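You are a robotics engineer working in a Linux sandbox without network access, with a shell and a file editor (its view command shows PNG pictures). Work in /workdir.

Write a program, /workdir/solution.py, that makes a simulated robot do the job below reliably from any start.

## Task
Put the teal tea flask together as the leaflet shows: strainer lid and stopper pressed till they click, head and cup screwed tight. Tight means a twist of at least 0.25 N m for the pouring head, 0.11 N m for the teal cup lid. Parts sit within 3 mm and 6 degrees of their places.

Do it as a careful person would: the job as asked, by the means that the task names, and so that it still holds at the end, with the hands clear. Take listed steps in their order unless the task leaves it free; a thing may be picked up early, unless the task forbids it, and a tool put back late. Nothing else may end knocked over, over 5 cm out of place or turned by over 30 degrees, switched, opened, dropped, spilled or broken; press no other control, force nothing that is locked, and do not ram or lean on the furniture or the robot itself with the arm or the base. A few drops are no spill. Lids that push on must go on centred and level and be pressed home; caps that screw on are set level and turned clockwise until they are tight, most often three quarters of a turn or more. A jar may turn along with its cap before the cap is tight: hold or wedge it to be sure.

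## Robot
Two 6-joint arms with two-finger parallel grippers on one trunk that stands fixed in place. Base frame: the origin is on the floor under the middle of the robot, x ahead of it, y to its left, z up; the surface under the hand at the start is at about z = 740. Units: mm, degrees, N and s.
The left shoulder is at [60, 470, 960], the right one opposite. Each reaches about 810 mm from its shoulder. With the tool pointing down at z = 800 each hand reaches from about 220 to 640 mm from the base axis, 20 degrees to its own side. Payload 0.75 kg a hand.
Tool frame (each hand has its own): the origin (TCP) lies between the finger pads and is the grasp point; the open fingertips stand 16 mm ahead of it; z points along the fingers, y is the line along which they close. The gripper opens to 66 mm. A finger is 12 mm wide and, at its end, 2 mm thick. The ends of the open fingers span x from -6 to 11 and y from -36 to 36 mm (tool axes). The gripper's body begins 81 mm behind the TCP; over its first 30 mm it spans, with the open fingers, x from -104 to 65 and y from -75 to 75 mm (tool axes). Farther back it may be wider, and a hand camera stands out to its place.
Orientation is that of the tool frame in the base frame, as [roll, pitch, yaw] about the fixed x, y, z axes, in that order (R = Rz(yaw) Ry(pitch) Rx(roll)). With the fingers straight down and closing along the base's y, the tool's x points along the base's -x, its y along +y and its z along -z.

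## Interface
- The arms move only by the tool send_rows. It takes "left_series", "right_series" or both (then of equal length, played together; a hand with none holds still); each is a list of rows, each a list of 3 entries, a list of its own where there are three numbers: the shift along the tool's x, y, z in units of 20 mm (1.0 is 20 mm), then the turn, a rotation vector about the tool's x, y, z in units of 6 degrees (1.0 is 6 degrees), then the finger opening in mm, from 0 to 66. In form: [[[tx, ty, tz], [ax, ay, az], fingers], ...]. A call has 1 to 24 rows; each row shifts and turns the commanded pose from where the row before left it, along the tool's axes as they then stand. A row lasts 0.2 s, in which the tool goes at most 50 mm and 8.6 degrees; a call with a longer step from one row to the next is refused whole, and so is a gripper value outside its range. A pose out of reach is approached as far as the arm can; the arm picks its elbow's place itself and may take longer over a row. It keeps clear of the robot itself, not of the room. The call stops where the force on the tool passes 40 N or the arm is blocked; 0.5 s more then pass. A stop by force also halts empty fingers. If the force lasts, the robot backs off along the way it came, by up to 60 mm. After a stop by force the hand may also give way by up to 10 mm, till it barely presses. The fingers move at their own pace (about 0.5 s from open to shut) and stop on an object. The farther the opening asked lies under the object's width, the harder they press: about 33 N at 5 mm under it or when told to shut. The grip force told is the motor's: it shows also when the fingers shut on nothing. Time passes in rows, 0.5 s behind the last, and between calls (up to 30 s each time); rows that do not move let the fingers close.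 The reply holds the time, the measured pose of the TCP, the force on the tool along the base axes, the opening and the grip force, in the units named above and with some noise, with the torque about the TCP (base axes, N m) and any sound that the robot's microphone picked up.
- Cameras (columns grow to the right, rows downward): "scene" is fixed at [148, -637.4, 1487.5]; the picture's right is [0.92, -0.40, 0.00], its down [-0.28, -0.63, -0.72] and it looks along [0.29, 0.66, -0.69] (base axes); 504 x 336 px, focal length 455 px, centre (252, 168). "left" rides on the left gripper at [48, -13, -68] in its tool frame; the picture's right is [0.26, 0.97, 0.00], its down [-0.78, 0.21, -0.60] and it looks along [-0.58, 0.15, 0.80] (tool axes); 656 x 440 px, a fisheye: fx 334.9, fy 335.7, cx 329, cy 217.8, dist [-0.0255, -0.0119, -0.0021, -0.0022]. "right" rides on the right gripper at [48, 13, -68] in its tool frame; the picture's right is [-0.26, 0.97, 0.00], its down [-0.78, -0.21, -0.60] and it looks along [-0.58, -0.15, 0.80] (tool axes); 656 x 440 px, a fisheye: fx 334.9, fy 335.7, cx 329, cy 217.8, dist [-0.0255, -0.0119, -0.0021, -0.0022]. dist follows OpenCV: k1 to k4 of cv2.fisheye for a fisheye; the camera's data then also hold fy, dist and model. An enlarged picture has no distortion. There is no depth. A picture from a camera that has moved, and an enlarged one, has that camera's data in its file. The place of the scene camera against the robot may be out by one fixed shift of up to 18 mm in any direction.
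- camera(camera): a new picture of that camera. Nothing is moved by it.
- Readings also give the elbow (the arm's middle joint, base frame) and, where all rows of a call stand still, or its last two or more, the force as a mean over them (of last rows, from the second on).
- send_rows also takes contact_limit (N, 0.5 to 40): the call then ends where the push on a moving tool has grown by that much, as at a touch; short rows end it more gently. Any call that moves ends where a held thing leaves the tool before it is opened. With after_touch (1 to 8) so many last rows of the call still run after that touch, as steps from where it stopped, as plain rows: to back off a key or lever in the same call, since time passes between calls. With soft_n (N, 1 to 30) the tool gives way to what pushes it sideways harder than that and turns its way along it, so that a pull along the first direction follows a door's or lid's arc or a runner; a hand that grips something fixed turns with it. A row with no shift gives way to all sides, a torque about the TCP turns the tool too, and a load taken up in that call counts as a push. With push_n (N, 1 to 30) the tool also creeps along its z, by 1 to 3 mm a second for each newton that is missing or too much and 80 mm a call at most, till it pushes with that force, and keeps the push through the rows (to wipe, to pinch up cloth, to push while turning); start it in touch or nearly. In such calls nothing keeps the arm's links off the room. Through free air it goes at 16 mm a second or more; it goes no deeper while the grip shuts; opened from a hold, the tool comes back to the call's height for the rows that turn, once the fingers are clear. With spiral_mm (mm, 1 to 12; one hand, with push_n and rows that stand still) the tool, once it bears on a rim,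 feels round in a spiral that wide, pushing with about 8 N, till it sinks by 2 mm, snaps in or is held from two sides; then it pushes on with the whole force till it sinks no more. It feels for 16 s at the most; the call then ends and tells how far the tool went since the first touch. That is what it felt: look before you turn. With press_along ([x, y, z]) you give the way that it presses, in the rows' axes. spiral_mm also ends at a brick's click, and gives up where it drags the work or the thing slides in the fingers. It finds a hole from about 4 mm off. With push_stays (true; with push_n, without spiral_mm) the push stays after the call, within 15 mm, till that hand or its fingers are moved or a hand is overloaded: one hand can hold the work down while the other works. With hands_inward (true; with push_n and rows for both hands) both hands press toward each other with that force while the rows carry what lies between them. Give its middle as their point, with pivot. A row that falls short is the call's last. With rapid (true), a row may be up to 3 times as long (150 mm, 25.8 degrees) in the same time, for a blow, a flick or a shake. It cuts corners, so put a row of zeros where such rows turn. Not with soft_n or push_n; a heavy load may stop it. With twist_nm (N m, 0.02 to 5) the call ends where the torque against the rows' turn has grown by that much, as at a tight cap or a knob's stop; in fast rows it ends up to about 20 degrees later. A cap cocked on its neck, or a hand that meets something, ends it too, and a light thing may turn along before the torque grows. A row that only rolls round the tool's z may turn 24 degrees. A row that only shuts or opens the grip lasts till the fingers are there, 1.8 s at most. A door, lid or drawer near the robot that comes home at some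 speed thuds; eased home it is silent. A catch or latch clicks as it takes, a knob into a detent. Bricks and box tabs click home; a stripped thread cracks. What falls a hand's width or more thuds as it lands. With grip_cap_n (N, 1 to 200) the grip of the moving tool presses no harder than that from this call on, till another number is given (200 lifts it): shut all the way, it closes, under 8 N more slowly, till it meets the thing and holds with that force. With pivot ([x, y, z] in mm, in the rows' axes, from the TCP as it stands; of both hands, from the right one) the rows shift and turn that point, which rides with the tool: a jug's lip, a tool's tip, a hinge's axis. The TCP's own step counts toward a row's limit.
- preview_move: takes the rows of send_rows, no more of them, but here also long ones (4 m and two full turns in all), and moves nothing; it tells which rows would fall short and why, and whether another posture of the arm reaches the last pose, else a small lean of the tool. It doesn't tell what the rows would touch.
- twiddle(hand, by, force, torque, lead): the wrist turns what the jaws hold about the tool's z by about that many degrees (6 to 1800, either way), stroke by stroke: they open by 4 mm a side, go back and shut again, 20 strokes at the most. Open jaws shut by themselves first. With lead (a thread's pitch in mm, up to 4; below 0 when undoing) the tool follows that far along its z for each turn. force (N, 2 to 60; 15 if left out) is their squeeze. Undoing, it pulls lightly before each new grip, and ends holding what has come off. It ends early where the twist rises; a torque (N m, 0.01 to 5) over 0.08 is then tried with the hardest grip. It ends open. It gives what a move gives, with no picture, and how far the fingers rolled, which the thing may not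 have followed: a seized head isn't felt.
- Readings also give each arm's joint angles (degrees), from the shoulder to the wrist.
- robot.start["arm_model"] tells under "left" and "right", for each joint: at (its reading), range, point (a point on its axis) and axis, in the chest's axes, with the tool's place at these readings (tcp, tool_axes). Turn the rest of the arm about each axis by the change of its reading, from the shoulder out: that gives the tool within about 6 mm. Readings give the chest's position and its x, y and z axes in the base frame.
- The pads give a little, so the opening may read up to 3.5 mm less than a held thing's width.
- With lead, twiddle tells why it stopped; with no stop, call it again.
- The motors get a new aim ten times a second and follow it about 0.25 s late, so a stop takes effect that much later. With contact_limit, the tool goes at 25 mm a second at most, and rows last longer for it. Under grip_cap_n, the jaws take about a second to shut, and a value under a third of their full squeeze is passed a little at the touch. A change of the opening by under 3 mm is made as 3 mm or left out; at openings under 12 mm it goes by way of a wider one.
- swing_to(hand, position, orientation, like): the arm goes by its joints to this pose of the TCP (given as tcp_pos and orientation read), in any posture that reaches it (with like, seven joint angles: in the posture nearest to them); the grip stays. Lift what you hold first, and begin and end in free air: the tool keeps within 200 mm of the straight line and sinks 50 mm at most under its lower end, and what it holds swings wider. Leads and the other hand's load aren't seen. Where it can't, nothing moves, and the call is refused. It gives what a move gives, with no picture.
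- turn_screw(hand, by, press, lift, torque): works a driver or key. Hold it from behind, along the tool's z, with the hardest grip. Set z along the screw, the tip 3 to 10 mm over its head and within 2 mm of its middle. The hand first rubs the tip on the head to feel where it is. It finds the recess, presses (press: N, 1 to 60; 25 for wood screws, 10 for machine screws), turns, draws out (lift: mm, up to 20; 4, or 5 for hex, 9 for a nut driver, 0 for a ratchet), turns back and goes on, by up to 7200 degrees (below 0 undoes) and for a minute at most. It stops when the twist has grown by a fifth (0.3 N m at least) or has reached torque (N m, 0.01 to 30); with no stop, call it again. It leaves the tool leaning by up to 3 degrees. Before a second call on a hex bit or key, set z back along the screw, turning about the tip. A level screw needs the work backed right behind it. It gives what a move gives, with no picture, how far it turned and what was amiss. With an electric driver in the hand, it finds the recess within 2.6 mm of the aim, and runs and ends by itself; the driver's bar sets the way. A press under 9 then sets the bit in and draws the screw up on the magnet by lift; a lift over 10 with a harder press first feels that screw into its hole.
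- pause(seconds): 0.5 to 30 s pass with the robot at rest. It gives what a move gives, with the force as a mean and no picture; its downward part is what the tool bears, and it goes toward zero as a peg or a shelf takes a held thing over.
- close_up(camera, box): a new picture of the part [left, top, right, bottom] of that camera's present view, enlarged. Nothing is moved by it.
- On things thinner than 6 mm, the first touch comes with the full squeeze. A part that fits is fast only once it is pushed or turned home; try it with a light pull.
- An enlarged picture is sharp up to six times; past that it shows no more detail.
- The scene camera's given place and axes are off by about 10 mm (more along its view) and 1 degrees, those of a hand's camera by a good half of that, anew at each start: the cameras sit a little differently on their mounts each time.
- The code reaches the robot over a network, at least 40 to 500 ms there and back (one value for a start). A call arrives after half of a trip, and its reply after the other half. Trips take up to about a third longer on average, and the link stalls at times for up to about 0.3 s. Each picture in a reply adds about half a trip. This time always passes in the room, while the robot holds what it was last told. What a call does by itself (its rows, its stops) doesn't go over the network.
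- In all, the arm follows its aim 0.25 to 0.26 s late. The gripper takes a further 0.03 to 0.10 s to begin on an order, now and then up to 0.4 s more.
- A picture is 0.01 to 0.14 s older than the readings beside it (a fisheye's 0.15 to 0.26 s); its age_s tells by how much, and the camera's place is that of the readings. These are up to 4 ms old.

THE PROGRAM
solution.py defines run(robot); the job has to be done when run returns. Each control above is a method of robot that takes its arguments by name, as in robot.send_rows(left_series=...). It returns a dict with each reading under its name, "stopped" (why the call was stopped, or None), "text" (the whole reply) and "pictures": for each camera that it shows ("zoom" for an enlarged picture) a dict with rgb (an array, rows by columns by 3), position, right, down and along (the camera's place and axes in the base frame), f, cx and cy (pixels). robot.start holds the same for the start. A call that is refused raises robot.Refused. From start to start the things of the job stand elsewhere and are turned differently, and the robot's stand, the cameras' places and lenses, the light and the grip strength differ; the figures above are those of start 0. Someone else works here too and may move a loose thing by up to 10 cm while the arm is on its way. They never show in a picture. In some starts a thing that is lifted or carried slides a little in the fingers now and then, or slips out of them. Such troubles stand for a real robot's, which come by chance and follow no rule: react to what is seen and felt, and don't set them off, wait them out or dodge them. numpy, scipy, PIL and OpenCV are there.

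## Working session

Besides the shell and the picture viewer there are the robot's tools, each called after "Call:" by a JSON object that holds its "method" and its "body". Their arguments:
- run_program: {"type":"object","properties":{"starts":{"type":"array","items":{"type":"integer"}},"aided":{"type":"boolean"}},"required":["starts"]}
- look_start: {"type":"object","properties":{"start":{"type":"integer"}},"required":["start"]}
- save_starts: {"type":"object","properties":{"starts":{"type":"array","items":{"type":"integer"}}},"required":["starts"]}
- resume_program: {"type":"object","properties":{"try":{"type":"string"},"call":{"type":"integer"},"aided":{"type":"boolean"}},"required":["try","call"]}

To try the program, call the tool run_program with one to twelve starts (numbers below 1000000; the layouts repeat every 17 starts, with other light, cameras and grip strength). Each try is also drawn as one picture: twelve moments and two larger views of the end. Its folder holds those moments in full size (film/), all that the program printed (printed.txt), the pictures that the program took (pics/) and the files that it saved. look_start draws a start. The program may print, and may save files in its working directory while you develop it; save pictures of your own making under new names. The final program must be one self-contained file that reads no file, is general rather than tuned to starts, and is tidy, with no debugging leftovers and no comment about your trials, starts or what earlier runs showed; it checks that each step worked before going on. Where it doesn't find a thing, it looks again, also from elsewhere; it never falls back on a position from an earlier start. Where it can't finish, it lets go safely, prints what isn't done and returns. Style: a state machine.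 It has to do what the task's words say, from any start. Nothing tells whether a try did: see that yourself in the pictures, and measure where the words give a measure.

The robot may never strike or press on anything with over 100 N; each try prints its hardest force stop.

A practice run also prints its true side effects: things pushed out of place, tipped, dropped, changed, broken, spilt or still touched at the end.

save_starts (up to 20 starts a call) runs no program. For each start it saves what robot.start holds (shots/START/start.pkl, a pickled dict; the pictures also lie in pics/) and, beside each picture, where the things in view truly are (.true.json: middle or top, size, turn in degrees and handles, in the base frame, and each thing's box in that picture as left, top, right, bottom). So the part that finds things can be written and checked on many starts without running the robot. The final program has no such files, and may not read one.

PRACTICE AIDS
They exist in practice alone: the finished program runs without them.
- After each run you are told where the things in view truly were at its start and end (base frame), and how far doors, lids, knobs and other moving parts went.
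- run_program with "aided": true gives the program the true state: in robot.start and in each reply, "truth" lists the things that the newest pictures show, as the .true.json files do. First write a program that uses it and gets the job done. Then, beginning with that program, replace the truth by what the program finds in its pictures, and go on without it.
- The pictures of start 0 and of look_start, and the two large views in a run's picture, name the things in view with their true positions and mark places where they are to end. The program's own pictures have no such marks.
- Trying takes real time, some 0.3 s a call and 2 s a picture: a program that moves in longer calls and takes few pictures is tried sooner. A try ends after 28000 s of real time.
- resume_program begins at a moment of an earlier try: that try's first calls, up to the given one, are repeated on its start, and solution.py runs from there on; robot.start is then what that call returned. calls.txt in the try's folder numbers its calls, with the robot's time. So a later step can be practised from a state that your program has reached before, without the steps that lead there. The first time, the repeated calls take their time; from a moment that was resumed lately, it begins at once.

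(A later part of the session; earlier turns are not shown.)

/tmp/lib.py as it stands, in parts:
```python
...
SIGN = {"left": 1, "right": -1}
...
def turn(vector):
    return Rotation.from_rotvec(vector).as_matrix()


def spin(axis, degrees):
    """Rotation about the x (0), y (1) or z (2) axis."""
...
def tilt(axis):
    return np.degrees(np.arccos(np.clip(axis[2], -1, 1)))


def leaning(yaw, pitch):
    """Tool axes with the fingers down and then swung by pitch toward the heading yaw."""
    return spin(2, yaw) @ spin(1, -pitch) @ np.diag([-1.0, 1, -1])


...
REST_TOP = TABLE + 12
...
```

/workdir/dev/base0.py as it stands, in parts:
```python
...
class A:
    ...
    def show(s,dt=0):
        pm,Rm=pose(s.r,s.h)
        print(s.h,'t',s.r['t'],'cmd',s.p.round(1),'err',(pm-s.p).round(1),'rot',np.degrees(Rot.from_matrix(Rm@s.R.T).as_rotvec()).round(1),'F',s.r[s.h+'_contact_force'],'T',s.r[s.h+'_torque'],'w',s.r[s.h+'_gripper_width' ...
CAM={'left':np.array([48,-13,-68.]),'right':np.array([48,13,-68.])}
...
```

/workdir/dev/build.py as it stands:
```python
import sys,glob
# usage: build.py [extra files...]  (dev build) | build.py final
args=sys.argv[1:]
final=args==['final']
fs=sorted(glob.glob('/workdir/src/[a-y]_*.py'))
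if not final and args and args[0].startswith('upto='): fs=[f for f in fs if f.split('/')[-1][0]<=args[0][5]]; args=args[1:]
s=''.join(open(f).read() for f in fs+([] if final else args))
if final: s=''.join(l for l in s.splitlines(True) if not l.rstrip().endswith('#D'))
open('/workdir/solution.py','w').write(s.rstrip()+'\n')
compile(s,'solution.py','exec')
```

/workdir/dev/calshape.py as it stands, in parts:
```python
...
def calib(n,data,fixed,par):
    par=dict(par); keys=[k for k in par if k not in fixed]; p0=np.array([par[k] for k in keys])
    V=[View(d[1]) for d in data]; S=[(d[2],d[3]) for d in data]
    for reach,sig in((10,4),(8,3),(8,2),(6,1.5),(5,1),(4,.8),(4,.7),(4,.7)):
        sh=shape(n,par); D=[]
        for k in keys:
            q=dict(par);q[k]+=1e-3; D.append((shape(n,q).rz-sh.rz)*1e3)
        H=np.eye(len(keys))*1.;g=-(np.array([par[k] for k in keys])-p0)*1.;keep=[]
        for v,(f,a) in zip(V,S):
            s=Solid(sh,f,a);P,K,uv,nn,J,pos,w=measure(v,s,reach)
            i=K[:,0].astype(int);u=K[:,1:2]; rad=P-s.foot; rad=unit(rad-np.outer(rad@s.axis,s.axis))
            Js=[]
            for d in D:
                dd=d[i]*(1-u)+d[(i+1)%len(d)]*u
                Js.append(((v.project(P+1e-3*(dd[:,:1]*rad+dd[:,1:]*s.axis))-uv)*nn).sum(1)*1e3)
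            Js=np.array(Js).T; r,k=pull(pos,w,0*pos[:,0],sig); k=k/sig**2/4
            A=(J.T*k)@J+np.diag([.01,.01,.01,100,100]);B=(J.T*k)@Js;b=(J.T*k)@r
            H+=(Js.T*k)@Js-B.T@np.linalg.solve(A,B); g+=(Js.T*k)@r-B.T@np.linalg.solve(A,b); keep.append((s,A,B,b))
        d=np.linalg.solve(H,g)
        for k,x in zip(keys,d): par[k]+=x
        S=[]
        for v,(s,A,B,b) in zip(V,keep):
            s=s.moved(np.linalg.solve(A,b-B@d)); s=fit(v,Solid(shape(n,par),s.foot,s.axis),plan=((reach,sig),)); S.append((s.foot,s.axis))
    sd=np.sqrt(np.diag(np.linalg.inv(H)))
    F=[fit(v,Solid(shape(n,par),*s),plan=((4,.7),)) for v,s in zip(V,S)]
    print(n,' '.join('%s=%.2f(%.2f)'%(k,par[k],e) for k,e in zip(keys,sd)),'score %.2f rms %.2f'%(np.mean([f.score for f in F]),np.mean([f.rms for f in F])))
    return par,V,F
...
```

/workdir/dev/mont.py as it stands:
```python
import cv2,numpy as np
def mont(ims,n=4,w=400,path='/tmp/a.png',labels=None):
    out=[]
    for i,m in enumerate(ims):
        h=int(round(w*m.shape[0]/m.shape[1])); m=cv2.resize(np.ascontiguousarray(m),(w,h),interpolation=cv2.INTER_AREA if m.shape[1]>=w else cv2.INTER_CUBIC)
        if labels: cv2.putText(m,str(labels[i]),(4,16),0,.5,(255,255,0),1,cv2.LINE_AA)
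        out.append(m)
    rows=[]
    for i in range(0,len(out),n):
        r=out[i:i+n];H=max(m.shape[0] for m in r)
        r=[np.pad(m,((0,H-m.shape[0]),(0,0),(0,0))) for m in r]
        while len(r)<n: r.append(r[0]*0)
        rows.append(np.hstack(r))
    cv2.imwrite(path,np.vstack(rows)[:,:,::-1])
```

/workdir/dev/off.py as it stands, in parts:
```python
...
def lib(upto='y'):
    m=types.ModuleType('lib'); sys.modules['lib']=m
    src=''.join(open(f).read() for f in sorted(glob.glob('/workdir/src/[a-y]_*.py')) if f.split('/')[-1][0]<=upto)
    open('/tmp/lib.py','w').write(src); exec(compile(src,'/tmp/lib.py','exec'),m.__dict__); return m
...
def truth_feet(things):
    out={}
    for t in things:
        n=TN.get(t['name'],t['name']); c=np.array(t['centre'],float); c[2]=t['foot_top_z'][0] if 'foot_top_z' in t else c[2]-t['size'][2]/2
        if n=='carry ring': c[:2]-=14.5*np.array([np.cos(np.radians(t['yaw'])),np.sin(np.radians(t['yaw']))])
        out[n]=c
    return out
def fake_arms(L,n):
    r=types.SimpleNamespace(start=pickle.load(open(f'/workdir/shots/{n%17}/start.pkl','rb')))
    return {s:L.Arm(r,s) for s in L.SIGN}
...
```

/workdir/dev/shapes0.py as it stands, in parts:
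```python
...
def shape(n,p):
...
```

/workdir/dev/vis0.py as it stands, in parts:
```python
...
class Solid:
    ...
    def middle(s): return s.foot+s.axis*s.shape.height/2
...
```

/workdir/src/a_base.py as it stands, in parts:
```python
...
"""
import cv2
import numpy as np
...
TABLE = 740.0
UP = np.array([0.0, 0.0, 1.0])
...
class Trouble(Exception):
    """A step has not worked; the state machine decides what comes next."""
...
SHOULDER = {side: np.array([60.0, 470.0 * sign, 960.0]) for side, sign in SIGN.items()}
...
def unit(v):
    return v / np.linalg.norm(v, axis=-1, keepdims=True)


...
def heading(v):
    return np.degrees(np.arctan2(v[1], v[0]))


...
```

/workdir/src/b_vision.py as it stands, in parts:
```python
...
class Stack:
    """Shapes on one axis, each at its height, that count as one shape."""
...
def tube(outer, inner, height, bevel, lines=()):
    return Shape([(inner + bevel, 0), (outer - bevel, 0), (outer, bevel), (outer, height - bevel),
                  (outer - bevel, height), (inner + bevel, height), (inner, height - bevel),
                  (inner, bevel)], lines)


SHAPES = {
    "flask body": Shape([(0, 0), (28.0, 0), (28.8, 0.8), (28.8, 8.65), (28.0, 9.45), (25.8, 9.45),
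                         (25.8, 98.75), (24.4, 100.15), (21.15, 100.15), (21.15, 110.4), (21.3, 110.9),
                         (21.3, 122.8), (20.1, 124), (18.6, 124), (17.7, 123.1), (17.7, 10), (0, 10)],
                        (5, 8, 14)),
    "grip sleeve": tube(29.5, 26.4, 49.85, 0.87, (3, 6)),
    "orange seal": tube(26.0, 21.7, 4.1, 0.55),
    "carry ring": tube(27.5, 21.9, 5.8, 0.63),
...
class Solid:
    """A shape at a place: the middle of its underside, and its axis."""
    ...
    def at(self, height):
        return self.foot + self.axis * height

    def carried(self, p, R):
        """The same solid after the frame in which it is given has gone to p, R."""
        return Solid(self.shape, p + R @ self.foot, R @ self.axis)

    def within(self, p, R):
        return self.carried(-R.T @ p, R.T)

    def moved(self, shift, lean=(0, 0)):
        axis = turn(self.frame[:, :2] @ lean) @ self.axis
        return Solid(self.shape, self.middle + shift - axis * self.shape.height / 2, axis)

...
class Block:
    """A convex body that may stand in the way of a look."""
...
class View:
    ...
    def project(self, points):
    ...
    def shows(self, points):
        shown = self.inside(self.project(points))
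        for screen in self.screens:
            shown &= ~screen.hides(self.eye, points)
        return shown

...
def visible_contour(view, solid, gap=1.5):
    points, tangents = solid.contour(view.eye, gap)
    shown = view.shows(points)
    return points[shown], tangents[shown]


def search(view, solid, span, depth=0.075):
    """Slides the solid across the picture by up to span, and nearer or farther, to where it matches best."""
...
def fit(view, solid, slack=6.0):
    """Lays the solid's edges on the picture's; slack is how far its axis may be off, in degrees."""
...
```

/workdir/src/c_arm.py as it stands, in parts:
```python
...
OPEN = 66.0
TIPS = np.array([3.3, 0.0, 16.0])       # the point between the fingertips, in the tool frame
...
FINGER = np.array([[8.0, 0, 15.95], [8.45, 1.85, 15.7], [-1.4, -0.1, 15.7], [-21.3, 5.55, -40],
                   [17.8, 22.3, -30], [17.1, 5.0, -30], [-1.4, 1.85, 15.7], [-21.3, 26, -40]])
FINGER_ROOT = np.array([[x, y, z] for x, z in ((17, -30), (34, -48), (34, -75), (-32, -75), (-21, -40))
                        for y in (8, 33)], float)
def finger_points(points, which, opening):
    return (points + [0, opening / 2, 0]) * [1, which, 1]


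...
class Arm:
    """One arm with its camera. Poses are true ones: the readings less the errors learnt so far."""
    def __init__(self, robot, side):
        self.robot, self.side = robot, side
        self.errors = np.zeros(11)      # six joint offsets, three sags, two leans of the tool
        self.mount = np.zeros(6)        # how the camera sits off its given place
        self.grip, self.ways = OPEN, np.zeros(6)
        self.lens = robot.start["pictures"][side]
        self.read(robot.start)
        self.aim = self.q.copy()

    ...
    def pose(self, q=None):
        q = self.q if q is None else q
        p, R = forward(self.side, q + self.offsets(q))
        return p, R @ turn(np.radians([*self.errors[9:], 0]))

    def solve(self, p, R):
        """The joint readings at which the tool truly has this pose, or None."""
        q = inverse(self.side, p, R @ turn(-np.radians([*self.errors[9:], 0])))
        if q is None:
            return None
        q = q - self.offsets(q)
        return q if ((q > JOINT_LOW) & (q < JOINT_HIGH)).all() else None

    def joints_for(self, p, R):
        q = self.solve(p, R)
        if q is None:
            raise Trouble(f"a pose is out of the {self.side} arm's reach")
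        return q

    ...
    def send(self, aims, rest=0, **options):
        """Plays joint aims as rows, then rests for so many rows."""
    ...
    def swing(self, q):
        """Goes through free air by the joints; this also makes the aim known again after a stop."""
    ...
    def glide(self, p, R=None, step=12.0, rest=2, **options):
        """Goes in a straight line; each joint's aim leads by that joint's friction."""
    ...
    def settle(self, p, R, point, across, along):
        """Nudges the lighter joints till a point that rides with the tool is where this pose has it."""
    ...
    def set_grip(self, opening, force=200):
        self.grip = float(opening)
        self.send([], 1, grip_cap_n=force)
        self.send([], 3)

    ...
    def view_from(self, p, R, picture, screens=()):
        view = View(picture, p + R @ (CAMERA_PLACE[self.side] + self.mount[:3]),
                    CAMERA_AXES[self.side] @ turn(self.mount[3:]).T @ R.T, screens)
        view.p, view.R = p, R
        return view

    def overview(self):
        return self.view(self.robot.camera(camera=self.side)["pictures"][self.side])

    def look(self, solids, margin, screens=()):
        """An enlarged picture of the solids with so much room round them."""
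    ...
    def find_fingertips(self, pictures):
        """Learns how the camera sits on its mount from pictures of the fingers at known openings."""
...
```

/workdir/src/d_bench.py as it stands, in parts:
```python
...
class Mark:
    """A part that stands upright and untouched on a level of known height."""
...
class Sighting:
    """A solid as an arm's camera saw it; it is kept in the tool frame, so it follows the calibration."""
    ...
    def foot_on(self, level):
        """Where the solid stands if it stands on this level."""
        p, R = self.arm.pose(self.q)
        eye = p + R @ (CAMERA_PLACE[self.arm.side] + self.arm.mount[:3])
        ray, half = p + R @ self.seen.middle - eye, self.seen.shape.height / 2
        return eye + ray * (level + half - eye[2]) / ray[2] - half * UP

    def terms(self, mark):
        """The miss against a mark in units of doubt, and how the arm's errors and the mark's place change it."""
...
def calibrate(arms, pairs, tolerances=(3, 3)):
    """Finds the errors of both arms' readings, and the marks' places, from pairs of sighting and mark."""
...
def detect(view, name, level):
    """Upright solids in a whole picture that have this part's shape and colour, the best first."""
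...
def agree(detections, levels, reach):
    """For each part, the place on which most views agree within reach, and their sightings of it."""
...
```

```bash
cd /workdir && cat > /tmp/t7.py <<'E'
sys_path=__import__('sys').path.insert(0,'/workdir/dev')
from off import *
L=lib(); arms=fake_arms(L,0)
P=((400,420,1060,-90,-12),(400,170,1050,-110,0),(350,210,1050,70,0),(290,200,1050,-15,-12))
xs=range(240,730,40); ys=range(-480,481,40); cnt=np.zeros((len(xs),len(ys)),int)
for s,a in arms.items():
    g=L.SIGN[s]
    for x,y,z,yaw,pitch in P:
        q=a.solve(np.array([x,y*g,z*1.]),L.leaning(yaw*g,pitch)); print(s,q); a.q=q
        v=a.view_from(*a.pose(),a.lens); v.screens+=[L.Block(L.finger_points(piece,w,66)@v.R.T+v.p) for piece in (L.FINGER,L.FINGER_ROOT) for w in (-1,1)]
        for i,X in enumerate(xs):
            for j,Y in enumerate(ys):
                pts=np.vstack([L.CIRCLE*29+[X,Y,740],L.CIRCLE*29+[X,Y,790]]); px=v.project(pts)
                cnt[i,j]+=(v.shows(pts)&(np.linalg.norm(px-[329,218],axis=1)<335)).mean()>.9 and np.linalg.norm([X,Y,740]-v.eye)<530
for i,X in enumerate(xs): print(X,''.join(map(str,cnt[i])))
E
python3 /tmp/t7.py
```

```text
left [-15.08  -1.49  92.6   11.59  92.01  75.02]
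left [-41.42  19.03  66.     0.    94.97  68.58]
left [ -41.88    5.7    84.79    0.     89.51 -111.88]
left [-46.1    5.74  85.57  -6.24  98.95 -31.52]
right [ 15.08  -1.49  92.6  -11.59  92.01 -75.02]
right [ 41.42  19.03  66.     0.    94.97 -68.58]
right [ 41.88   5.7   84.79   0.    89.51 111.88]
right [46.1   5.74 85.57  6.24 98.95 31.52]
240 1222222332332332332222221
280 3332222345344435432222333
320 3332233434222224343322333
360 3333333334222224333333333
400 3322233334222224333322233
440 2222233334322234333322222
480 2222223334332334333222222
520 2221223342220222433221222
560 1110123342222222433210111
600 1110012432112112342100111
640 1110001222112112221000111
680 1110001222112112221000111
720 1111000111110111110001111
```

```bash
cd /workdir && cat > src/e_plan.py <<'E'


# ------------------------------------------------------------------ planning

# tips: height of the fingertips on the part; width: what they grip there, with so many newtons;
# entry and seat: heights of its underside over the table where it meets the flask and where it belongs.
Part = namedtuple("Part", "tips width grip entry seat fastening")
FLASK = "flask body"
PARTS = {FLASK: Part(109, 42.6, 25, 0, 0, None),
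         "grip sleeve": Part(38, 59, 10, 100.15, 9.45, None),
         "orange seal": Part(-1, 52, 4, 124, 100.15, None),
         "carry ring": Part(0, 55, 10, 124, 104.25, None),
         "leaf basket": Part(53, 41, 10, 124, 74.45, None),
         "strainer lid": Part(12, 12.9, 20, 134.35, 128.65, "click"),
         "pouring head": Part(34, 49.3, 20, 134.35, 110, "screw"),
         "red stopper": Part(10, 30, 20, 158.4, 151.8, "click"),
         "cup lid": Part(37, 58, 15, 158.4, 127, "screw")}
PITCHES = (0, 9, 18, 27, 36)
STANDOFF = 65.0
HAND = np.array([[x, y, z] for x in np.linspace(-104, 65, 6) for y in np.linspace(-75, 75, 5) for z in (-81, -125)]
                + [[x, y, -58] for x in (30, 66) for y in (-36, 0, 36)])


def hand_points(p, R):
    fingers = [finger_points(np.vstack([FINGER, FINGER_ROOT, (FINGER + FINGER[1]) / 2]), which, OPEN) for which in (-1, 1)]
    return np.vstack([HAND, *fingers]) @ R.T + p


def clearance(points, posts):
    """The least gap between points and upright posts given as rows of x, y, radius and top."""
    beside = np.linalg.norm(points[:, None, :2] - posts[:, :2], axis=2) - posts[:, 2]
    return np.maximum(beside, points[:, 2:] - posts[:, 3]).min(initial=1e3)


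def room_behind(points, solid):
    """The gap to where the leaflet may lean, at the far side of the table."""
    foot_line = max(590, solid.foot[0] + solid.shape.radius + 15)
    return (foot_line + 0.364 * (points[:, 2] - TABLE) - points[:, 0]).min()


def outward(arm, place, pitch):
    """The tool's axes for working at a place with the wrist unrolled."""
    return leaning(heading(place - SHOULDER[arm.side]), pitch)


def serves(arm, station, pitch, height):
    """Whether the fingertips reach this height over the station, and some way round it."""
    R = outward(arm, station, pitch)
    return arm.solve(station + height * UP + 8 * unit(-R[:, 0] * [1, 1, 0]) - R @ TIPS, R) is not None


def choose_station(arms, flask, posts):
    """A free place for the flask that one hand reaches upright and the other with a lean."""
    best = (-np.inf, None)
    for place in [flask, *(np.array([x, y, TABLE]) for x in range(270, 480, 10) for y in range(-170, 171, 10))]:
        near, far = sorted(np.linalg.norm((place - SHOULDER[arm.side])[:2]) for arm in arms)
        if near < 550 and far < 635:
            room = clearance(place[None], posts)
            score = min(room, 70) + 0.3 * min(room, 130) - 0.15 * max(far - 545, 0) + 12 * (place is flask)
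            best = max(best, (score, place), key=lambda b: b[0])
    return best[1]


def choose_grip(arms, name, solid, posts, station, avoid=None):
    """The arm, tool axes and pitch with which a part is best taken; the fingers don't close along avoid."""
    part, best = PARTS[name], (-np.inf,)
    for arm in arms:
        for pitch in PITCHES:
            if not serves(arm, station, pitch, max(part.entry, SHAPES[FLASK].height * (name != FLASK)) + part.tips + 35):
                continue
            for yaw in range(0, 360, 10):
                R = leaning(yaw, pitch)
                p = solid.at(part.tips) - R @ TIPS
                path = [p, p - STANDOFF / 2 * R[:, 2], p - STANDOFF * R[:, 2], p + 70 * UP]
                joints = [arm.solve(spot, R) for spot in path]
                if any(q is None for q in joints) or (avoid is not None and abs(R[:, 1] @ avoid) > 0.45):
                    continue
                points = np.vstack([hand_points(spot, R) for spot in path])
                room = min(clearance(points, posts), room_behind(points, solid) + 10)
                _, _, elbow, roll, _, spin_angle = np.abs(joints).max(0)
                score = (min(room, 22) + min(room, 8) - 0.25 * pitch - 0.04 * spin_angle - 0.1 * roll
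                         - 0.6 * max(36 - np.min(joints, 0)[2], 0))
                best = max(best, (score, room, arm, R, pitch), key=lambda b: b[0])
    if len(best) == 1 or best[1] < 0:
        raise Trouble(f"no hand has room to take the {name}")
    log("   grip", name, best[2].side, "room %.0f yaw %.0f pitch %d" % (best[1], heading(-best[3][:, 0]), best[4]))  #D
    return best[2:]
E
sed -i 's/^import cv2$/from collections import namedtuple\n\nimport cv2/' src/a_base.py
cat > /tmp/t8.py <<'E'
sys_path=__import__('sys').path.insert(0,'/workdir/dev')
from off import *
import json
L=lib(); arms=list(fake_arms(L,0).values()); out=[]
L.log=lambda *a: out.append('%s %s %s'%(a[1].split()[-1][:4],a[2][0],a[3].replace('room ','r').replace(' yaw ','y').replace(' pitch ','p')))
ALL={}
for n in range(17):
    T={}
    for f in glob.glob(f'/workdir/shots/{n}/pics/*.true.json'): T.update(truth_feet(json.load(open(f))['things']))
    for f in glob.glob(f'/workdir/runs/014_start{n}/log.pkl'): T.update(truth_feet(pickle.load(open(f,'rb'))['truth'].values()))
    ALL[n]=T
    miss=[k for k in L.SHAPES if k not in T]
    S={k:L.Solid(L.SHAPES[k],T[k]) for k in L.SHAPES if k in T}
    def posts(ex,top=None):
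        P=[[*s.foot[:2],s.shape.radius,s.foot[2]+(s.shape.height if k!=L.FLASK or top is None else top)] for k,s in S.items() if k not in ex]
        return np.array(P).reshape(-1,4)
    u=L.unit((T['carry ring']-T['orange seal'])*[1,1,0]) if 'orange seal' in T and 'carry ring' in T else None
    rest=np.array([[*(T['orange seal']+u*d)[:2],21,758] for d in range(-15,135,20)]) if u is not None else np.zeros((0,4))
    st=L.choose_station(arms,S[L.FLASK].foot,np.vstack([posts([L.FLASK]),rest])); out.clear(); t0=time.time()
    room=L.clearance(st[None],np.vstack([posts([L.FLASK]),rest]))
    for k in L.PARTS:
        if k not in S: continue
        ring=k in('orange seal','carry ring')
        try: L.choose_grip(arms,k,S[k],np.vstack([posts([k],max(124,L.PARTS[k].entry+15))]+([] if ring else [rest])),st,u if ring else None)
        except L.Trouble as e: out.append('FAIL '+k)
        if k==L.FLASK: S[k]=L.Solid(L.SHAPES[k],st)
        else: del S[k]
    print(n,st[:2],'room %.0f'%room,miss,'|'.join(out))
pickle.dump(ALL,open('/workdir/dev/layouts.pkl','wb'))
E
python3 /tmp/t8.py
```

```text
0 [270.   0.] room 128 [] body l r91y-60p0|slee l r56y-30p0|seal l r24y-110p0|ring l r79y-70p0|bask r r32y40p27|lid l r32y-80p0|head r r29y40p0|stop r r27y10p0|lid r r46y50p0
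1 [270. -90.] room 132 [] body l r72y-40p18|slee l r30y-10p18|seal l r36y-60p9|ring l r81y-60p9|bask r r38y60p9|lid l r22y-20p9|head r r141y20p0|stop l r24y-30p36|lid r r46y50p0
2 [ 270. -120.] room 120 [] body l r59y-40p18|slee l r59y-50p18|seal l r46y40p18|ring l r70y40p18|bask r r50y60p0|lid l r26y-10p18|head r r73y50p9|stop r r37y40p0|lid r r25y80p0
3 [270.  10.] room 99 [] body r r60y40p9|slee l r24y-40p0|seal l r27y-70p0|ring l r35y-50p0|bask r r22y50p0|lid l r46y-40p0|head l r38y-50p9|stop l r24y-20p0|lid r r113y40p0
4 [322.  65.] room 98 [] body l r70y-60p0|slee l r22y-40p0|seal l r40y-70p0|ring l r55y-70p0|bask l r26y-40p27|lid l r85y-10p0|head r r23y30p18|stop r r22y40p36|lid r r107y20p18
5 [270. -30.] room 130 [] body r r28y10p0|slee r r51y50p0|seal l r32y-60p0|ring l r61y-60p0|bask r r24y170p0|lid l r23y-0p18|head l r57y-50p0|stop r r41y30p0|lid r r82y40p0
6 [270. 110.] room 110 [] body l r81y-40p0|slee r r38y50p18|seal l r26y-80p0|ring l r24y-80p0|bask l r43y-60p0|lid l r23y-0p18|head l r31y-40p0|stop l r33y-50p36|lid r r29y10p18
7 [360. -80.] room 95 [] body r r21y-0p0|slee l r30y-10p18|seal l r23y-110p18|ring l r24y-70p18|bask l r34y-50p27|lid l r31y-40p27|head l r47y-50p18|stop r r22y-0p0|lid r r23y60p0
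8 [270. -30.] room 174 [] body l r88y-50p0|slee l r30y-40p36|seal l r27y-40p0|ring l r67y-40p0|bask r r23y30p18|lid r r49y50p18|head r r44y40p0|stop r r28y-0p18|lid r r37y30p0
9 [ 270. -120.] room 106 [] body r r62y50p9|slee l r107y-40p18|seal l r24y-60p18|ring l r53y-50p18|bask r r32y30p27|lid l r22y-60p18|head r r87y30p0|stop l r30y-0p18|lid r r44y60p0
10 [ 270. -100.] room 129 [] body r r61y50p0|slee r r30y40p27|seal l r32y-60p18|ring l r52y-60p18|bask l r26y-10p18|lid l r85y-50p18|head r r59y60p0|stop l r23y-50p18|lid r r29y10p18
11 [270.  40.] room 91 [] body l r71y-50p18|slee l r85y-30p0|seal l r39y-80p0|ring l r41y60p0|bask l r32y-30p27|lid l r24y50p0|head r r44y50p0|stop l r15y-30p0|lid l r53y-40p0
12 [270. -30.] room 198 [] body l r62y-40p0|slee l r30y-10p18|seal l r25y-80p0|ring l r49y-30p0|bask l r36y-40p0|lid l r52y-10p0|head l r38y-40p0|stop l r26y-0p18|lid r r34y40p9
13 [400. -40.] room 116 [] body l r104y-50p27|slee l r59y-30p18|seal l r32y-50p18|ring l r99y-50p18|bask r r24y-0p0|lid r r31y40p0|head r r43y70p0|stop r r22y20p27|lid r r129y50p9
14 [270. -30.] room 137 [] body r r91y50p0|slee l r30y-40p0|seal r r51y50p9|ring r r52y50p36|bask l r26y-10p18|lid l r25y-20p27|head r r32y-0p0|stop r r20y40p36|lid r r29y10p18
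15 [270.  40.] room 127 [] body l r23y-20p9|slee l r24y-10p9|seal l r39y-60p0|ring l r105y-60p0|bask l r28y-50p0|lid r r23y70p0|head l r28y-40p27|stop r r36y50p0|lid r r147y40p9
16 [270.  30.] room 118 [] body r r63y40p18|slee l r30y-10p18|seal l r28y-80p0|ring l r47y-80p0|bask r r25y50p0|lid l r24y-90p0|head r r53y40p0|stop r r76y50p0|lid r r29y10p18
```

```bash
cd /workdir && cat > src/f_job.py <<'E'


# ----------------------------------------------------------------------- job

RINGS = ("orange seal", "carry ring")
# Poses of the left hand from which the table is searched: x, y, z, yaw and pitch.
LOOKOUTS = [(400, 420, 1060, -90, -12), (400, 170, 1050, -110, 0), (350, 210, 1050, 70, 0), (290, 200, 1050, -15, -12),
            (490, 340, 1040, 0, -10), (450, 130, 1040, -160, 0), (330, 20, 1020, -60, 0)]


class Job:
    def __init__(self, robot):
        self.robot = robot
        self.arms = [Arm(robot, side) for side in SIGN]
        self.marks, self.pairs, self.done = {}, [], []
        self.levels = {name: REST_TOP if name in RINGS else TABLE for name in PARTS}
        self.station, self.rest, self.rest_axis = None, np.zeros((0, 4)), None

    # what is known

    def stack(self, extra=()):
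        return Stack([(SHAPES[name], PARTS[name].seat) for name in dict.fromkeys([FLASK, *self.done, *extra])])

    def flask(self, extra=()):
        return Solid(self.stack(extra), self.marks[FLASK].solid.foot)

    def standing(self, without=()):
        return [self.flask() if name == FLASK else mark.solid for name, mark in self.marks.items() if name not in without]

    def posts(self, without):
        posts = [[*s.foot[:2], s.shape.radius, s.foot[2] + s.shape.height] for s in self.standing([without])]
        return np.vstack([np.reshape(posts, (-1, 4)), self.rest[:0] if without in RINGS else self.rest])

    def note(self, name, view, solid):
        """Takes a sighting of a standing part into the calibration."""
        sighting = Sighting(view, solid)
        foot = sighting.foot_on(self.levels[name])
        if name not in self.marks or np.linalg.norm(foot - self.marks[name].solid.foot) > 6:
            self.marks[name] = Mark(solid.shape, foot, self.levels[name])
        self.pairs.append((sighting, self.marks[name]))
        calibrate(self.arms, self.pairs)
        log("   note", name, "score %.2f" % solid.score, sighting.terms(self.marks[name])[0], solid.foot, tilt(solid.axis))  #D
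        return sighting.seen.carried(*view.arm.pose(view.q))

    # getting about

    def park(self, arm):
        arm.swing(arm.joints_for(np.array([290, 430 * SIGN[arm.side], 1030.0]), leaning(0, 0)))

    def over(self, arm, p, R, height):
        """A reachable place at this height over p, drawn toward the shoulder as far as needed."""
        inward = unit((SHOULDER[arm.side] - p) * [1, 1, 0])
        for pull in range(0, 150, 10):
            place = np.r_[p[:2], max(p[2], height)] + pull * inward
            if arm.solve(place - 8 * inward, R) is not None:
                return place
        raise Trouble(f"the {arm.side} arm can't rise there")

    def rise(self, arm, height):
        p, R = arm.pose()
        if p[2] < height - 5:
            arm.glide(self.over(arm, p, R, height), R, step=25)

    def travel(self, arm, p, R, hanging=20.0):
        """Goes to a pose over the top of everything; hanging is how far the load reaches below the TCP."""
        height = TABLE + self.stack().height + 30 + hanging
        self.rise(arm, height)
        high = self.over(arm, p, R, height)
        arm.swing(arm.joints_for(high, R))
        if np.linalg.norm(high - p) > 3:
            arm.glide(p, R, step=20)
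        arm.send([], 2)

    # steps

    def prepare(self):
        for arm in self.arms:
            self.park(arm)
            pictures = []
            for opening in (30, OPEN):
                arm.set_grip(opening)
                pictures.append((self.robot.close_up(camera=arm.side, box=[160, 90, 500, 330])["pictures"]["zoom"], arm.width))
            if arm.find_fingertips(pictures) < 0.7:
                raise Trouble(f"the {arm.side} camera doesn't show the fingertips clearly")

    def survey(self):
        detections = {name: [] for name in PARTS}
        for lookouts in (LOOKOUTS[:4], LOOKOUTS[4:]):
            for arm in self.arms:
                sign = SIGN[arm.side]
                for x, y, z, yaw, pitch in lookouts:
                    arm.swing(arm.joints_for(np.array([x, y * sign, z], float), leaning(yaw * sign, pitch)))
                    arm.send([], 2)
                    view = arm.overview()
                    for name, views in detections.items():
                        views.append([Sighting(view, solid) for solid in detect(view, name, self.levels[name])])
                self.park(arm)
            for reach in (70, 25, 8):
                chosen = agree(detections, self.levels, reach)
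                self.marks = {name: Mark(SHAPES[name], foot, self.levels[name]) for name, (foot, _) in chosen.items()}
                self.pairs = [(sighting, self.marks[name]) for name, (_, group) in chosen.items() for sighting in group]
                calibrate(self.arms, self.pairs, (30, 10, 5, 3, 3))
            log("survey", {k: (len(g), f.round()) for k, (f, g) in chosen.items()})  #D
            if len(chosen) == len(PARTS):
                break
        seal, ring = (self.marks[name].solid.foot for name in RINGS)
        self.rest_axis = unit(ring - seal)
        self.rest = np.array([[*(seal + self.rest_axis * d)[:2], 21, REST_TOP + 6] for d in range(-15, 135, 20)])
        self.station = choose_station(self.arms, self.marks[FLASK].solid.foot, self.posts(FLASK))
        log("station", self.station, [arm.errors for arm in self.arms])  #D

    def measure(self, arm, solid, span, slack, screens=()):
        view = arm.look([solid], span + 4, screens)
        found = fit(view, search(view, solid, span), slack)
        shot(view, [found], "%.2f" % found.score)  #D
        return view, found

    def take(self, name):
        part, solid = PARTS[name], self.marks[name].solid
        arm, R, pitch = choose_grip(self.arms, name, solid, self.posts(name), self.station, self.rest_axis if name in RINGS else None)
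        self.arm, self.pitch = arm, pitch
        self.travel(arm, solid.at(part.tips) - R @ TIPS - STANDOFF * R[:, 2], R)
        view, found = self.measure(arm, solid, 12, 1.0, self.standing([name]))
        found = self.note(name, view, found)
        p = found.at(part.tips) - R @ TIPS
        arm.glide(p - 22 * R[:, 2], R)
        arm.settle(p - 22 * R[:, 2], R, TIPS, 1.5, 3)
        arm.glide(p, R, step=6, rest=3)
        arm.settle(p, R, TIPS, 1.5, 1.2)
        held = found.within(*arm.pose())
        arm.set_grip(0, part.grip)
        log("   gripped", arm.width, arm.reply[arm.side + "_grasp_force"], held.foot, held.axis)  #D
        arm.glide(p + 70 * UP, R, step=12)
        self.held = held.moved([0, -held.middle[1], 0])
        del self.marks[name]

    def measure_held(self):
        view, found = self.measure(self.arm, self.held.carried(*self.arm.pose()), 5, 3.0)
        self.held = found.within(view.p, view.R)
        log("   held %.2f" % found.score, self.held.foot, self.held.axis, self.arm.width)  #D

    def pose_for(self, foot):
        """The tool's pose that has the held part upright with its underside here."""
        R = outward(self.arm, self.station, self.pitch)
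        R = turn(np.cross(R @ self.held.axis, UP)) @ R
        return foot - R @ self.held.foot, R

    def put(self, name):
        arm, part = self.arm, PARTS[name]
        if name == FLASK:
            base = self.station
            self.travel(arm, *self.pose_for(base + 70 * UP), hanging=40)
            self.measure_held()
        else:
            flask = self.flask()
            p, R = self.pose_for(flask.at(flask.shape.height + 25))
            self.travel(arm, p + 65 * R[:, 1] * SIGN[arm.side], R, hanging=part.tips + 16)
            self.measure_held()
            view, found = self.measure(arm, flask, 6, 0.5, [self.held.carried(*arm.pose())])
            log("   flask", found.foot, found.axis, found.score)  #D
            base = found.at(part.entry) - part.entry * UP
            arm.glide(*self.pose_for(base + (flask.shape.height + 22) * UP))
        p, R = self.pose_for(base + (part.entry + 4) * UP)
        arm.glide(p, R, step=8, rest=3)
        arm.settle(p, R, self.held.foot, 0.45, 2)
        peek(self, name + " hover")  #D
        for height in sorted({max(part.entry - 6, part.seat), part.seat}, reverse=True):
            p, R = self.pose_for(base + height * UP)
            before = arm.force
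            arm.glide(p, R, step=4, rest=3)
            now = self.held.carried(*arm.pose())
            log("   lowered", height, now.foot - base - height * UP, tilt(now.axis), arm.force - before, arm.width, sounds(arm))  #D
            peek(self, name + " %.0f" % height)  #D
        if name == FLASK:
            self.marks[FLASK] = Mark(SHAPES[FLASK], base, TABLE)

    def release(self, name):
        arm = self.arm
        arm.set_grip(OPEN)
        p, R = arm.pose()
        self.done.append(name)
        arm.glide(np.r_[p[:2], max(TABLE + self.stack().height + 35, p[2] + 25)], R, step=15)
        peek(self, name + " released")  #D
E
cat > dev/devlog.py <<'E'


# ---- development helpers
import time as _time
np.set_printoptions(linewidth=220, suppress=True, precision=2)
_LOG = open("log.txt", "w"); _N = [0]; _T0 = _time.time()
def log(*a):
    print("%4.0f" % (_time.time() - _T0), *[round(float(x), 2) if isinstance(x, (float, np.floating)) else x for x in a], file=_LOG, flush=True)
def sounds(arm):
    return [l for l in arm.reply["text"].splitlines() if "sound" in l.lower() or "click" in l.lower() or "hear" in l.lower()]
def shot(view, solids, label=""):
    im = np.ascontiguousarray(view.picture["rgb"]).copy()
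    for s in solids:
        pts = visible_contour(view, s, 2.5)[0]
        for u in view.project(pts) if len(pts) else ():
            cv2.circle(im, (int(round(u[0])), int(round(u[1]))), 1, (255, 255, 0), -1)
    _N[0] += 1
    cv2.putText(im, "%d %s" % (_N[0], label), (4, 24), 0, .8, (0, 255, 0), 2, cv2.LINE_AA)
    cv2.imwrite("s%03d.jpg" % _N[0], im[:, :, ::-1]); log("      [pic %d]" % _N[0], label)
PEEK = [False]
def peek(job, label):
    if not PEEK[0]: return
    o = [a for a in job.arms if a is not job.arm][0]
    R = outward(o, job.station, 48); p = job.station + 125 * UP - 190 * (R @ np.array([-.3, -.1 * 0, .95]))
    R = spin(2, 0) @ R
    q = o.joints_for(p, R)
    if np.abs(q - o.q).max() > 8: o.swing(q); o.send([], 3)
    shot(o.look([Solid(tube(40, 1, 110, .1), job.station + 75 * UP)], 2), [], label)
def save(job, name="state.pkl"):
    import pickle
    pickle.dump(dict(errors=[a.errors for a in job.arms], mount=[a.mount for a in job.arms], marks={k: m.solid.foot for k, m in job.marks.items()},
                     done=job.done, station=job.station, rest=job.rest, rest_axis=job.rest_axis, levels=job.levels), open(name, "wb"))
E
cat > dev/expG.py <<'E'


def run(robot):
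    PEEK[0]=True
    job=Job(robot); job.prepare(); job.survey(); save(job)
    for name in list(PARTS)[:6]:
        log('==',name)
        if name==FLASK and np.linalg.norm(job.station-job.marks[FLASK].solid.foot)<3: continue
        for a in job.arms: job.rise(a,990); job.park(a)
        job.take(name); job.put(name); job.release(name)
E
python3 dev/build.py dev/devlog.py dev/expG.py
cat > dev/show.py <<'E'
import sys,glob,cv2
sys.path.insert(0,'/workdir/dev')
from mont import mont
d=sorted(glob.glob('/workdir/runs/*'+sys.argv[1]))[-1]
ids=[]
for a in sys.argv[2].split(','):
    lo,_,hi=a.partition('-'); ids+=range(int(lo),int(hi or lo)+1)
fs=[f for f in (f'{d}/s{i:03d}.jpg' for i in ids) if glob.glob(f)]
n=int(sys.argv[3]) if len(sys.argv)>3 else 6
ims=[]
for f in fs:
    m=cv2.imread(f)[:,:,::-1]; S=max(m.shape[:2]); ims.append(cv2.copyMakeBorder(m,0,S-m.shape[0],0,S-m.shape[1],cv2.BORDER_CONSTANT))
mont(ims,n,min(656,int(sys.argv[4]) if len(sys.argv)>4 else 1800//n))
E
```

```text
(no output)
```

Call:
{"method": "run_program", "body": {"starts": [0]}}

```text
start 0: the program ran to its end; ended at 444 s after 236 calls; force stops 0; side effects: none; picture: runs/015_start0/film.png
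truly, at the start (base frame, mm): teal flask body middle [337.0, 57.0, 802.0], turned -6.0 degrees; grip sleeve middle [463.0, 205.0, 765.0], turned 173.0 degrees; orange seal middle [350.0, 140.0, 754.0], turned -88.0 degrees; carry ring middle [347.0, 240.0, 755.0], turned 92.0 degrees; leaf basket middle [549.0, -13.0, 770.0], turned 101.0 degrees; strainer lid middle [515.0, 114.0, 750.0], turned -171.0 degrees; pouring head middle [443.0, -157.0, 764.0], turned 158.0 degrees; red stopper middle [493.0, -246.0, 749.0], turned -60.0 degrees; teal cup lid middle [417.0, -57.0, 765.0], turned 156.0 degrees; ring rest middle [348.0, 195.0, 746.0], turned -88.0 degrees
truly, at the end (base frame, mm): teal flask body middle [270.0, 1.0, 802.0], turned -14.0 degrees; grip sleeve middle [270.0, 1.0, 775.0], turned 143.0 degrees; orange seal middle [322.0, 23.0, 742.0], turned -55.0 degrees; carry ring middle [268.0, 14.0, 843.0], turned 98.0 degrees; leaf basket middle [271.0, 0.0, 844.0], turned 127.0 degrees; strainer lid middle [271.0, 0.0, 880.0], turned -157.0 degrees; pouring head middle [443.0, -157.0, 764.0], turned 158.0 degrees; red stopper middle [493.0, -246.0, 749.0], turned -60.0 degrees; teal cup lid middle [417.0, -57.0, 765.0], turned 156.0 degrees; ring rest middle [348.0, 195.0, 746.0], turned -88.0 degrees
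```

```bash
cd /workdir && cat runs/015_start0/log.txt | cut -c1-260; python3 dev/show.py 015_start0 1-24 6
```

```text
  84 survey {'strainer lid': (4, array([518., 110., 740.])), 'pouring head': (4, array([ 442., -163.,  740.])), 'red stopper': (3, array([ 491., -253.,  740.])), 'cup lid': (4, array([417., -61., 740.])), 'carry ring': (4, array([350., 223., 752.])), 'orange s
  84 station [270.   0. 740.] [array([-1.64,  0.23, -0.25,  3.68, -1.43,  2.04, -0.01, -0.12, -0.17,  0.02,  0.32]), array([-1.81, -0.4 , -0.  ,  2.37,  1.73,  1.11, -0.19, -0.15, -0.44,  0.03,  0.36])]
  84 == flask body
  86    grip flask body left room 91 yaw -60 pitch 0
  91       [pic 1] 0.88
  91    note flask body score 0.88 [-0.15 -0.82  1.89  0.64  1.23] [337.94  55.04 744.92] 0.51
  93       settle [-0.56 -0.18 -1.25 -0.   -0.07  0.08]
  96       settle [-0.51  0.52 -0.99 -0.04 -0.12  0.11]
 101    gripped 41.5 23.5 [  3.16  -1.06 125.99] [ 0.01  0.01 -1.  ]
 109       [pic 2] 0.91
 109    held 0.91 [  4.07  -0.9  125.46] [ 0.    0.01 -1.  ] 41.5
 114       settle [ 0.34  0.01 -0.31 -0.31 -0.02  0.24]
 121       [pic 3] flask body hover
 124    lowered 0 [-0.09 -0.79  2.49] 0.03 [ 2.01 -4.9   4.82] 41.5 []
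 126       [pic 4] flask body 0
 132       [pic 5] flask body released
 132 == grip sleeve
 140    grip grip sleeve left room 53 yaw -40 pitch 0
 146       [pic 6] 0.92
 146    note grip sleeve score 0.92 [-0.13 -0.01 -0.65  0.52  0.51] [465.76 201.62 738.68] 0.55
 148       settle [-0.39  1.09 -1.33 -0.03  0.12  0.24]
 150       settle [ 0.05  0.85 -1.06  0.05  0.1   0.07]
 155    gripped 57.5 9.0 [ 3.92  0.34 55.06] [-0.    0.01 -1.  ]
 170       [pic 7] 0.97
 170    held 0.97 [ 3.12 -0.13 57.23] [ 0.02  0.   -1.  ] 57.5
 173       [pic 8] 0.89
 173    flask [269.54   0.73 743.61] [0.01 0.01 1.  ] 0.89
 180       settle [ 0.17  0.34 -1.3   0.09 -0.    0.24]
 186       [pic 9] grip sleeve hover
 189    lowered 94.15 [-0.11 -0.55  1.17] 0.18 [-0.09 -0.45  0.09] 57.5 []
 191       [pic 10] grip sleeve 94
 201    lowered 9.45 [ 0.02 -0.88  0.53] 0.09 [ 0.05  0.49 -0.35] 57.5 []
 203       [pic 11] grip sleeve 9
 209       [pic 12] grip sleeve released
 209 == orange seal
 217    grip orange seal left room 20 yaw -70 pitch 0
 223       [pic 13] 0.99
 223    note orange seal score 0.99 [0.53 0.29 1.3  0.07 0.04] [352.54 137.51 753.88] 0.46
 225       settle [ 0.17  0.61 -0.87  0.32  0.17  0.1 ]
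 227       settle [ 1.59 -0.7   0.31 -0.29 -0.36  0.01]
 228       settle [-0.21  1.13  0.08  0.15  0.03 -0.  ]
 238    gripped 27.0 3.1 [ 4.43  0.2  14.92] [-0.    0.01 -1.  ]
 256       [pic 14] 0.21
 256    held 0.21 [ 8.35 -7.41 14.64] [-0.    0.01 -1.  ] 27.0
 258       [pic 15] 0.89
 258    flask [270.3    0.42 742.34] [0.   0.01 1.  ] 0.89
 265       settle [-0.37  0.56 -1.23  0.33  0.22  0.02]
 267       settle [ 0.43 -0.83  1.87  0.07  0.09  0.04]
 270       settle [ 0.43 -1.08  1.13 -0.11  0.02  0.03]
 272       settle [-0.14  0.31  0.16 -0.09  0.02  0.03]
 280       [pic 16] orange seal hover
 283    lowered 118 [ 0.69 -0.65  1.46] 0.2 [ 3.37 -6.92  4.37] 26.9 []
 285       [pic 17] orange seal 118
 290    lowered 100.15 [ 3.68 -2.04  9.48] 1.32 [ 2.92 -3.08  7.56] 46.6 []
 292       [pic 18] orange seal 100
 303       [pic 19] orange seal released
 303 == carry ring
 312    grip carry ring left room 76 yaw -70 pitch 0
 319       [pic 20] 0.93
 319    note carry ring score 0.93 [ 0.8   0.25 -0.36  0.08  0.05] [350.84 222.05 751.6 ] 0.41
 321       settle [-0.04  0.25 -0.15  0.14 -0.05  0.08]
 323       settle [-1.04  1.53 -1.5   0.26  0.09  0.1 ]
 324       settle [ 0.24 -0.28  0.34  0.2   0.04  0.05]
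 330    gripped 54.2 8.8 [ 2.96  0.13 15.66] [-0.    0.01 -1.  ]
 349       [pic 21] 0.97
 349    held 0.97 [ 2.72  0.02 15.84] [ 0.01  0.01 -1.  ] 54.1
 351       [pic 22] 0.80
 351    flask [270.05  -1.12 742.01] [0.01 0.01 1.  ] 0.8
 359       settle [-1.24 -0.09 -1.24 -0.06 -0.01 -0.06]
 363       settle [ 0.33  0.07  0.4  -0.1  -0.1   0.05]
 370       [pic 23] carry ring hover
 373    lowered 118 [-0.53 -0.61  0.74] 0.11 [-0.45 -0.8   0.23] 54.1 []
 375       [pic 24] carry ring 118
 379    lowered 104.25 [-0.55 -0.29  0.83] 0.23 [-0.88  1.58 -0.17] 54.1 []
 380       [pic 25] carry ring 104
 387       [pic 26] carry ring released
 387 == leaf basket
 395    grip leaf basket right room 30 yaw 40 pitch 27
 400       [pic 27] 0.83
 400    note leaf basket score 0.83 [-0.18 -0.12  0.32  0.46  0.31] [548.57 -18.05 743.17] 0.36
 402       settle [-0.75 -1.18 -3.1  -0.33  0.26  0.12]
 404       settle [-0.18 -0.89 -1.8  -0.22  0.08  0.07]
 406       settle [ 0.59 -0.96 -1.14 -0.19  0.04  0.07]
 410    gripped 40.5 9.0 [28.44 -1.19 63.95] [-0.46  0.   -0.89]
 424       [pic 28] 0.80
 424    held 0.80 [28.39 -0.13 63.77] [-0.46  0.   -0.89] 40.5
 426       [pic 29] 0.70
 426    flask [269.96  -0.76 743.05] [ 0. -0.  1.] 0.7
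 433       settle [-0.39  0.25 -1.41 -0.04 -0.01  0.14]
 435       settle [ 0.68  0.39 -0.45  0.02 -0.02  0.14]
 437       settle [ 0.14  0.01 -0.17 -0.1   0.07  0.09]
 444       [pic 30] leaf basket hover
 449    lowered 118 [0.22 0.64 2.32] 0.34 [0.03 0.13 1.14] 40.5 []
 451       [pic 31] leaf basket 118
 461    lowered 74.45 [0.46 0.45 2.92] 0.24 [ 0.49  0.46 -0.46] 40.5 []
 463       [pic 32] leaf basket 74
 471       [pic 33] leaf basket released
 471 == strainer lid
 478    grip strainer lid left room 31 yaw -80 pitch 0
 484       [pic 34] 0.90
 484    note strainer lid score 0.90 [-0.14 -0.01 -1.08  0.2   0.16] [515.89 109.87 737.68] 0.33
 485       settle [-0.6   1.33 -1.49  0.17  0.    0.13]
 487       settle [0.67 0.19 1.26 0.07 0.03 0.16]
 489       settle [ 1.1  -0.36  1.77 -0.07 -0.14  0.15]
 490       settle [ 0.47  0.06  0.39 -0.11 -0.18  0.14]
 495    gripped 11.7 18.2 [ 3.22  0.44 27.6 ] [ 0.01  0.   -1.  ]
 510       [pic 35] 0.77
 510    held 0.77 [ 3.76  0.02 26.98] [ 0.01 -0.   -1.  ] 11.7
 512       [pic 36] 0.84
 512    flask [269.57  -0.88 741.63] [0.01 0.01 1.  ] 0.84
 519       settle [-0.49  1.29 -1.15  0.25  0.17  0.06]
 522       settle [ 0.48 -0.41  1.64 -0.21 -0.04  0.08]
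 525       settle [ 0.71 -1.03  1.82 -0.38 -0.12  0.07]
 528       settle [ 0.4  -0.44  1.85 -0.28 -0.07  0.07]
 537       [pic 37] strainer lid hover
 544    lowered 128.65 [ 0.12 -0.04  1.65] 0.15 [ 3.11 -6.67  1.79] 11.7 []
 547       [pic 38] strainer lid 129
 556       [pic 39] strainer lid released
```

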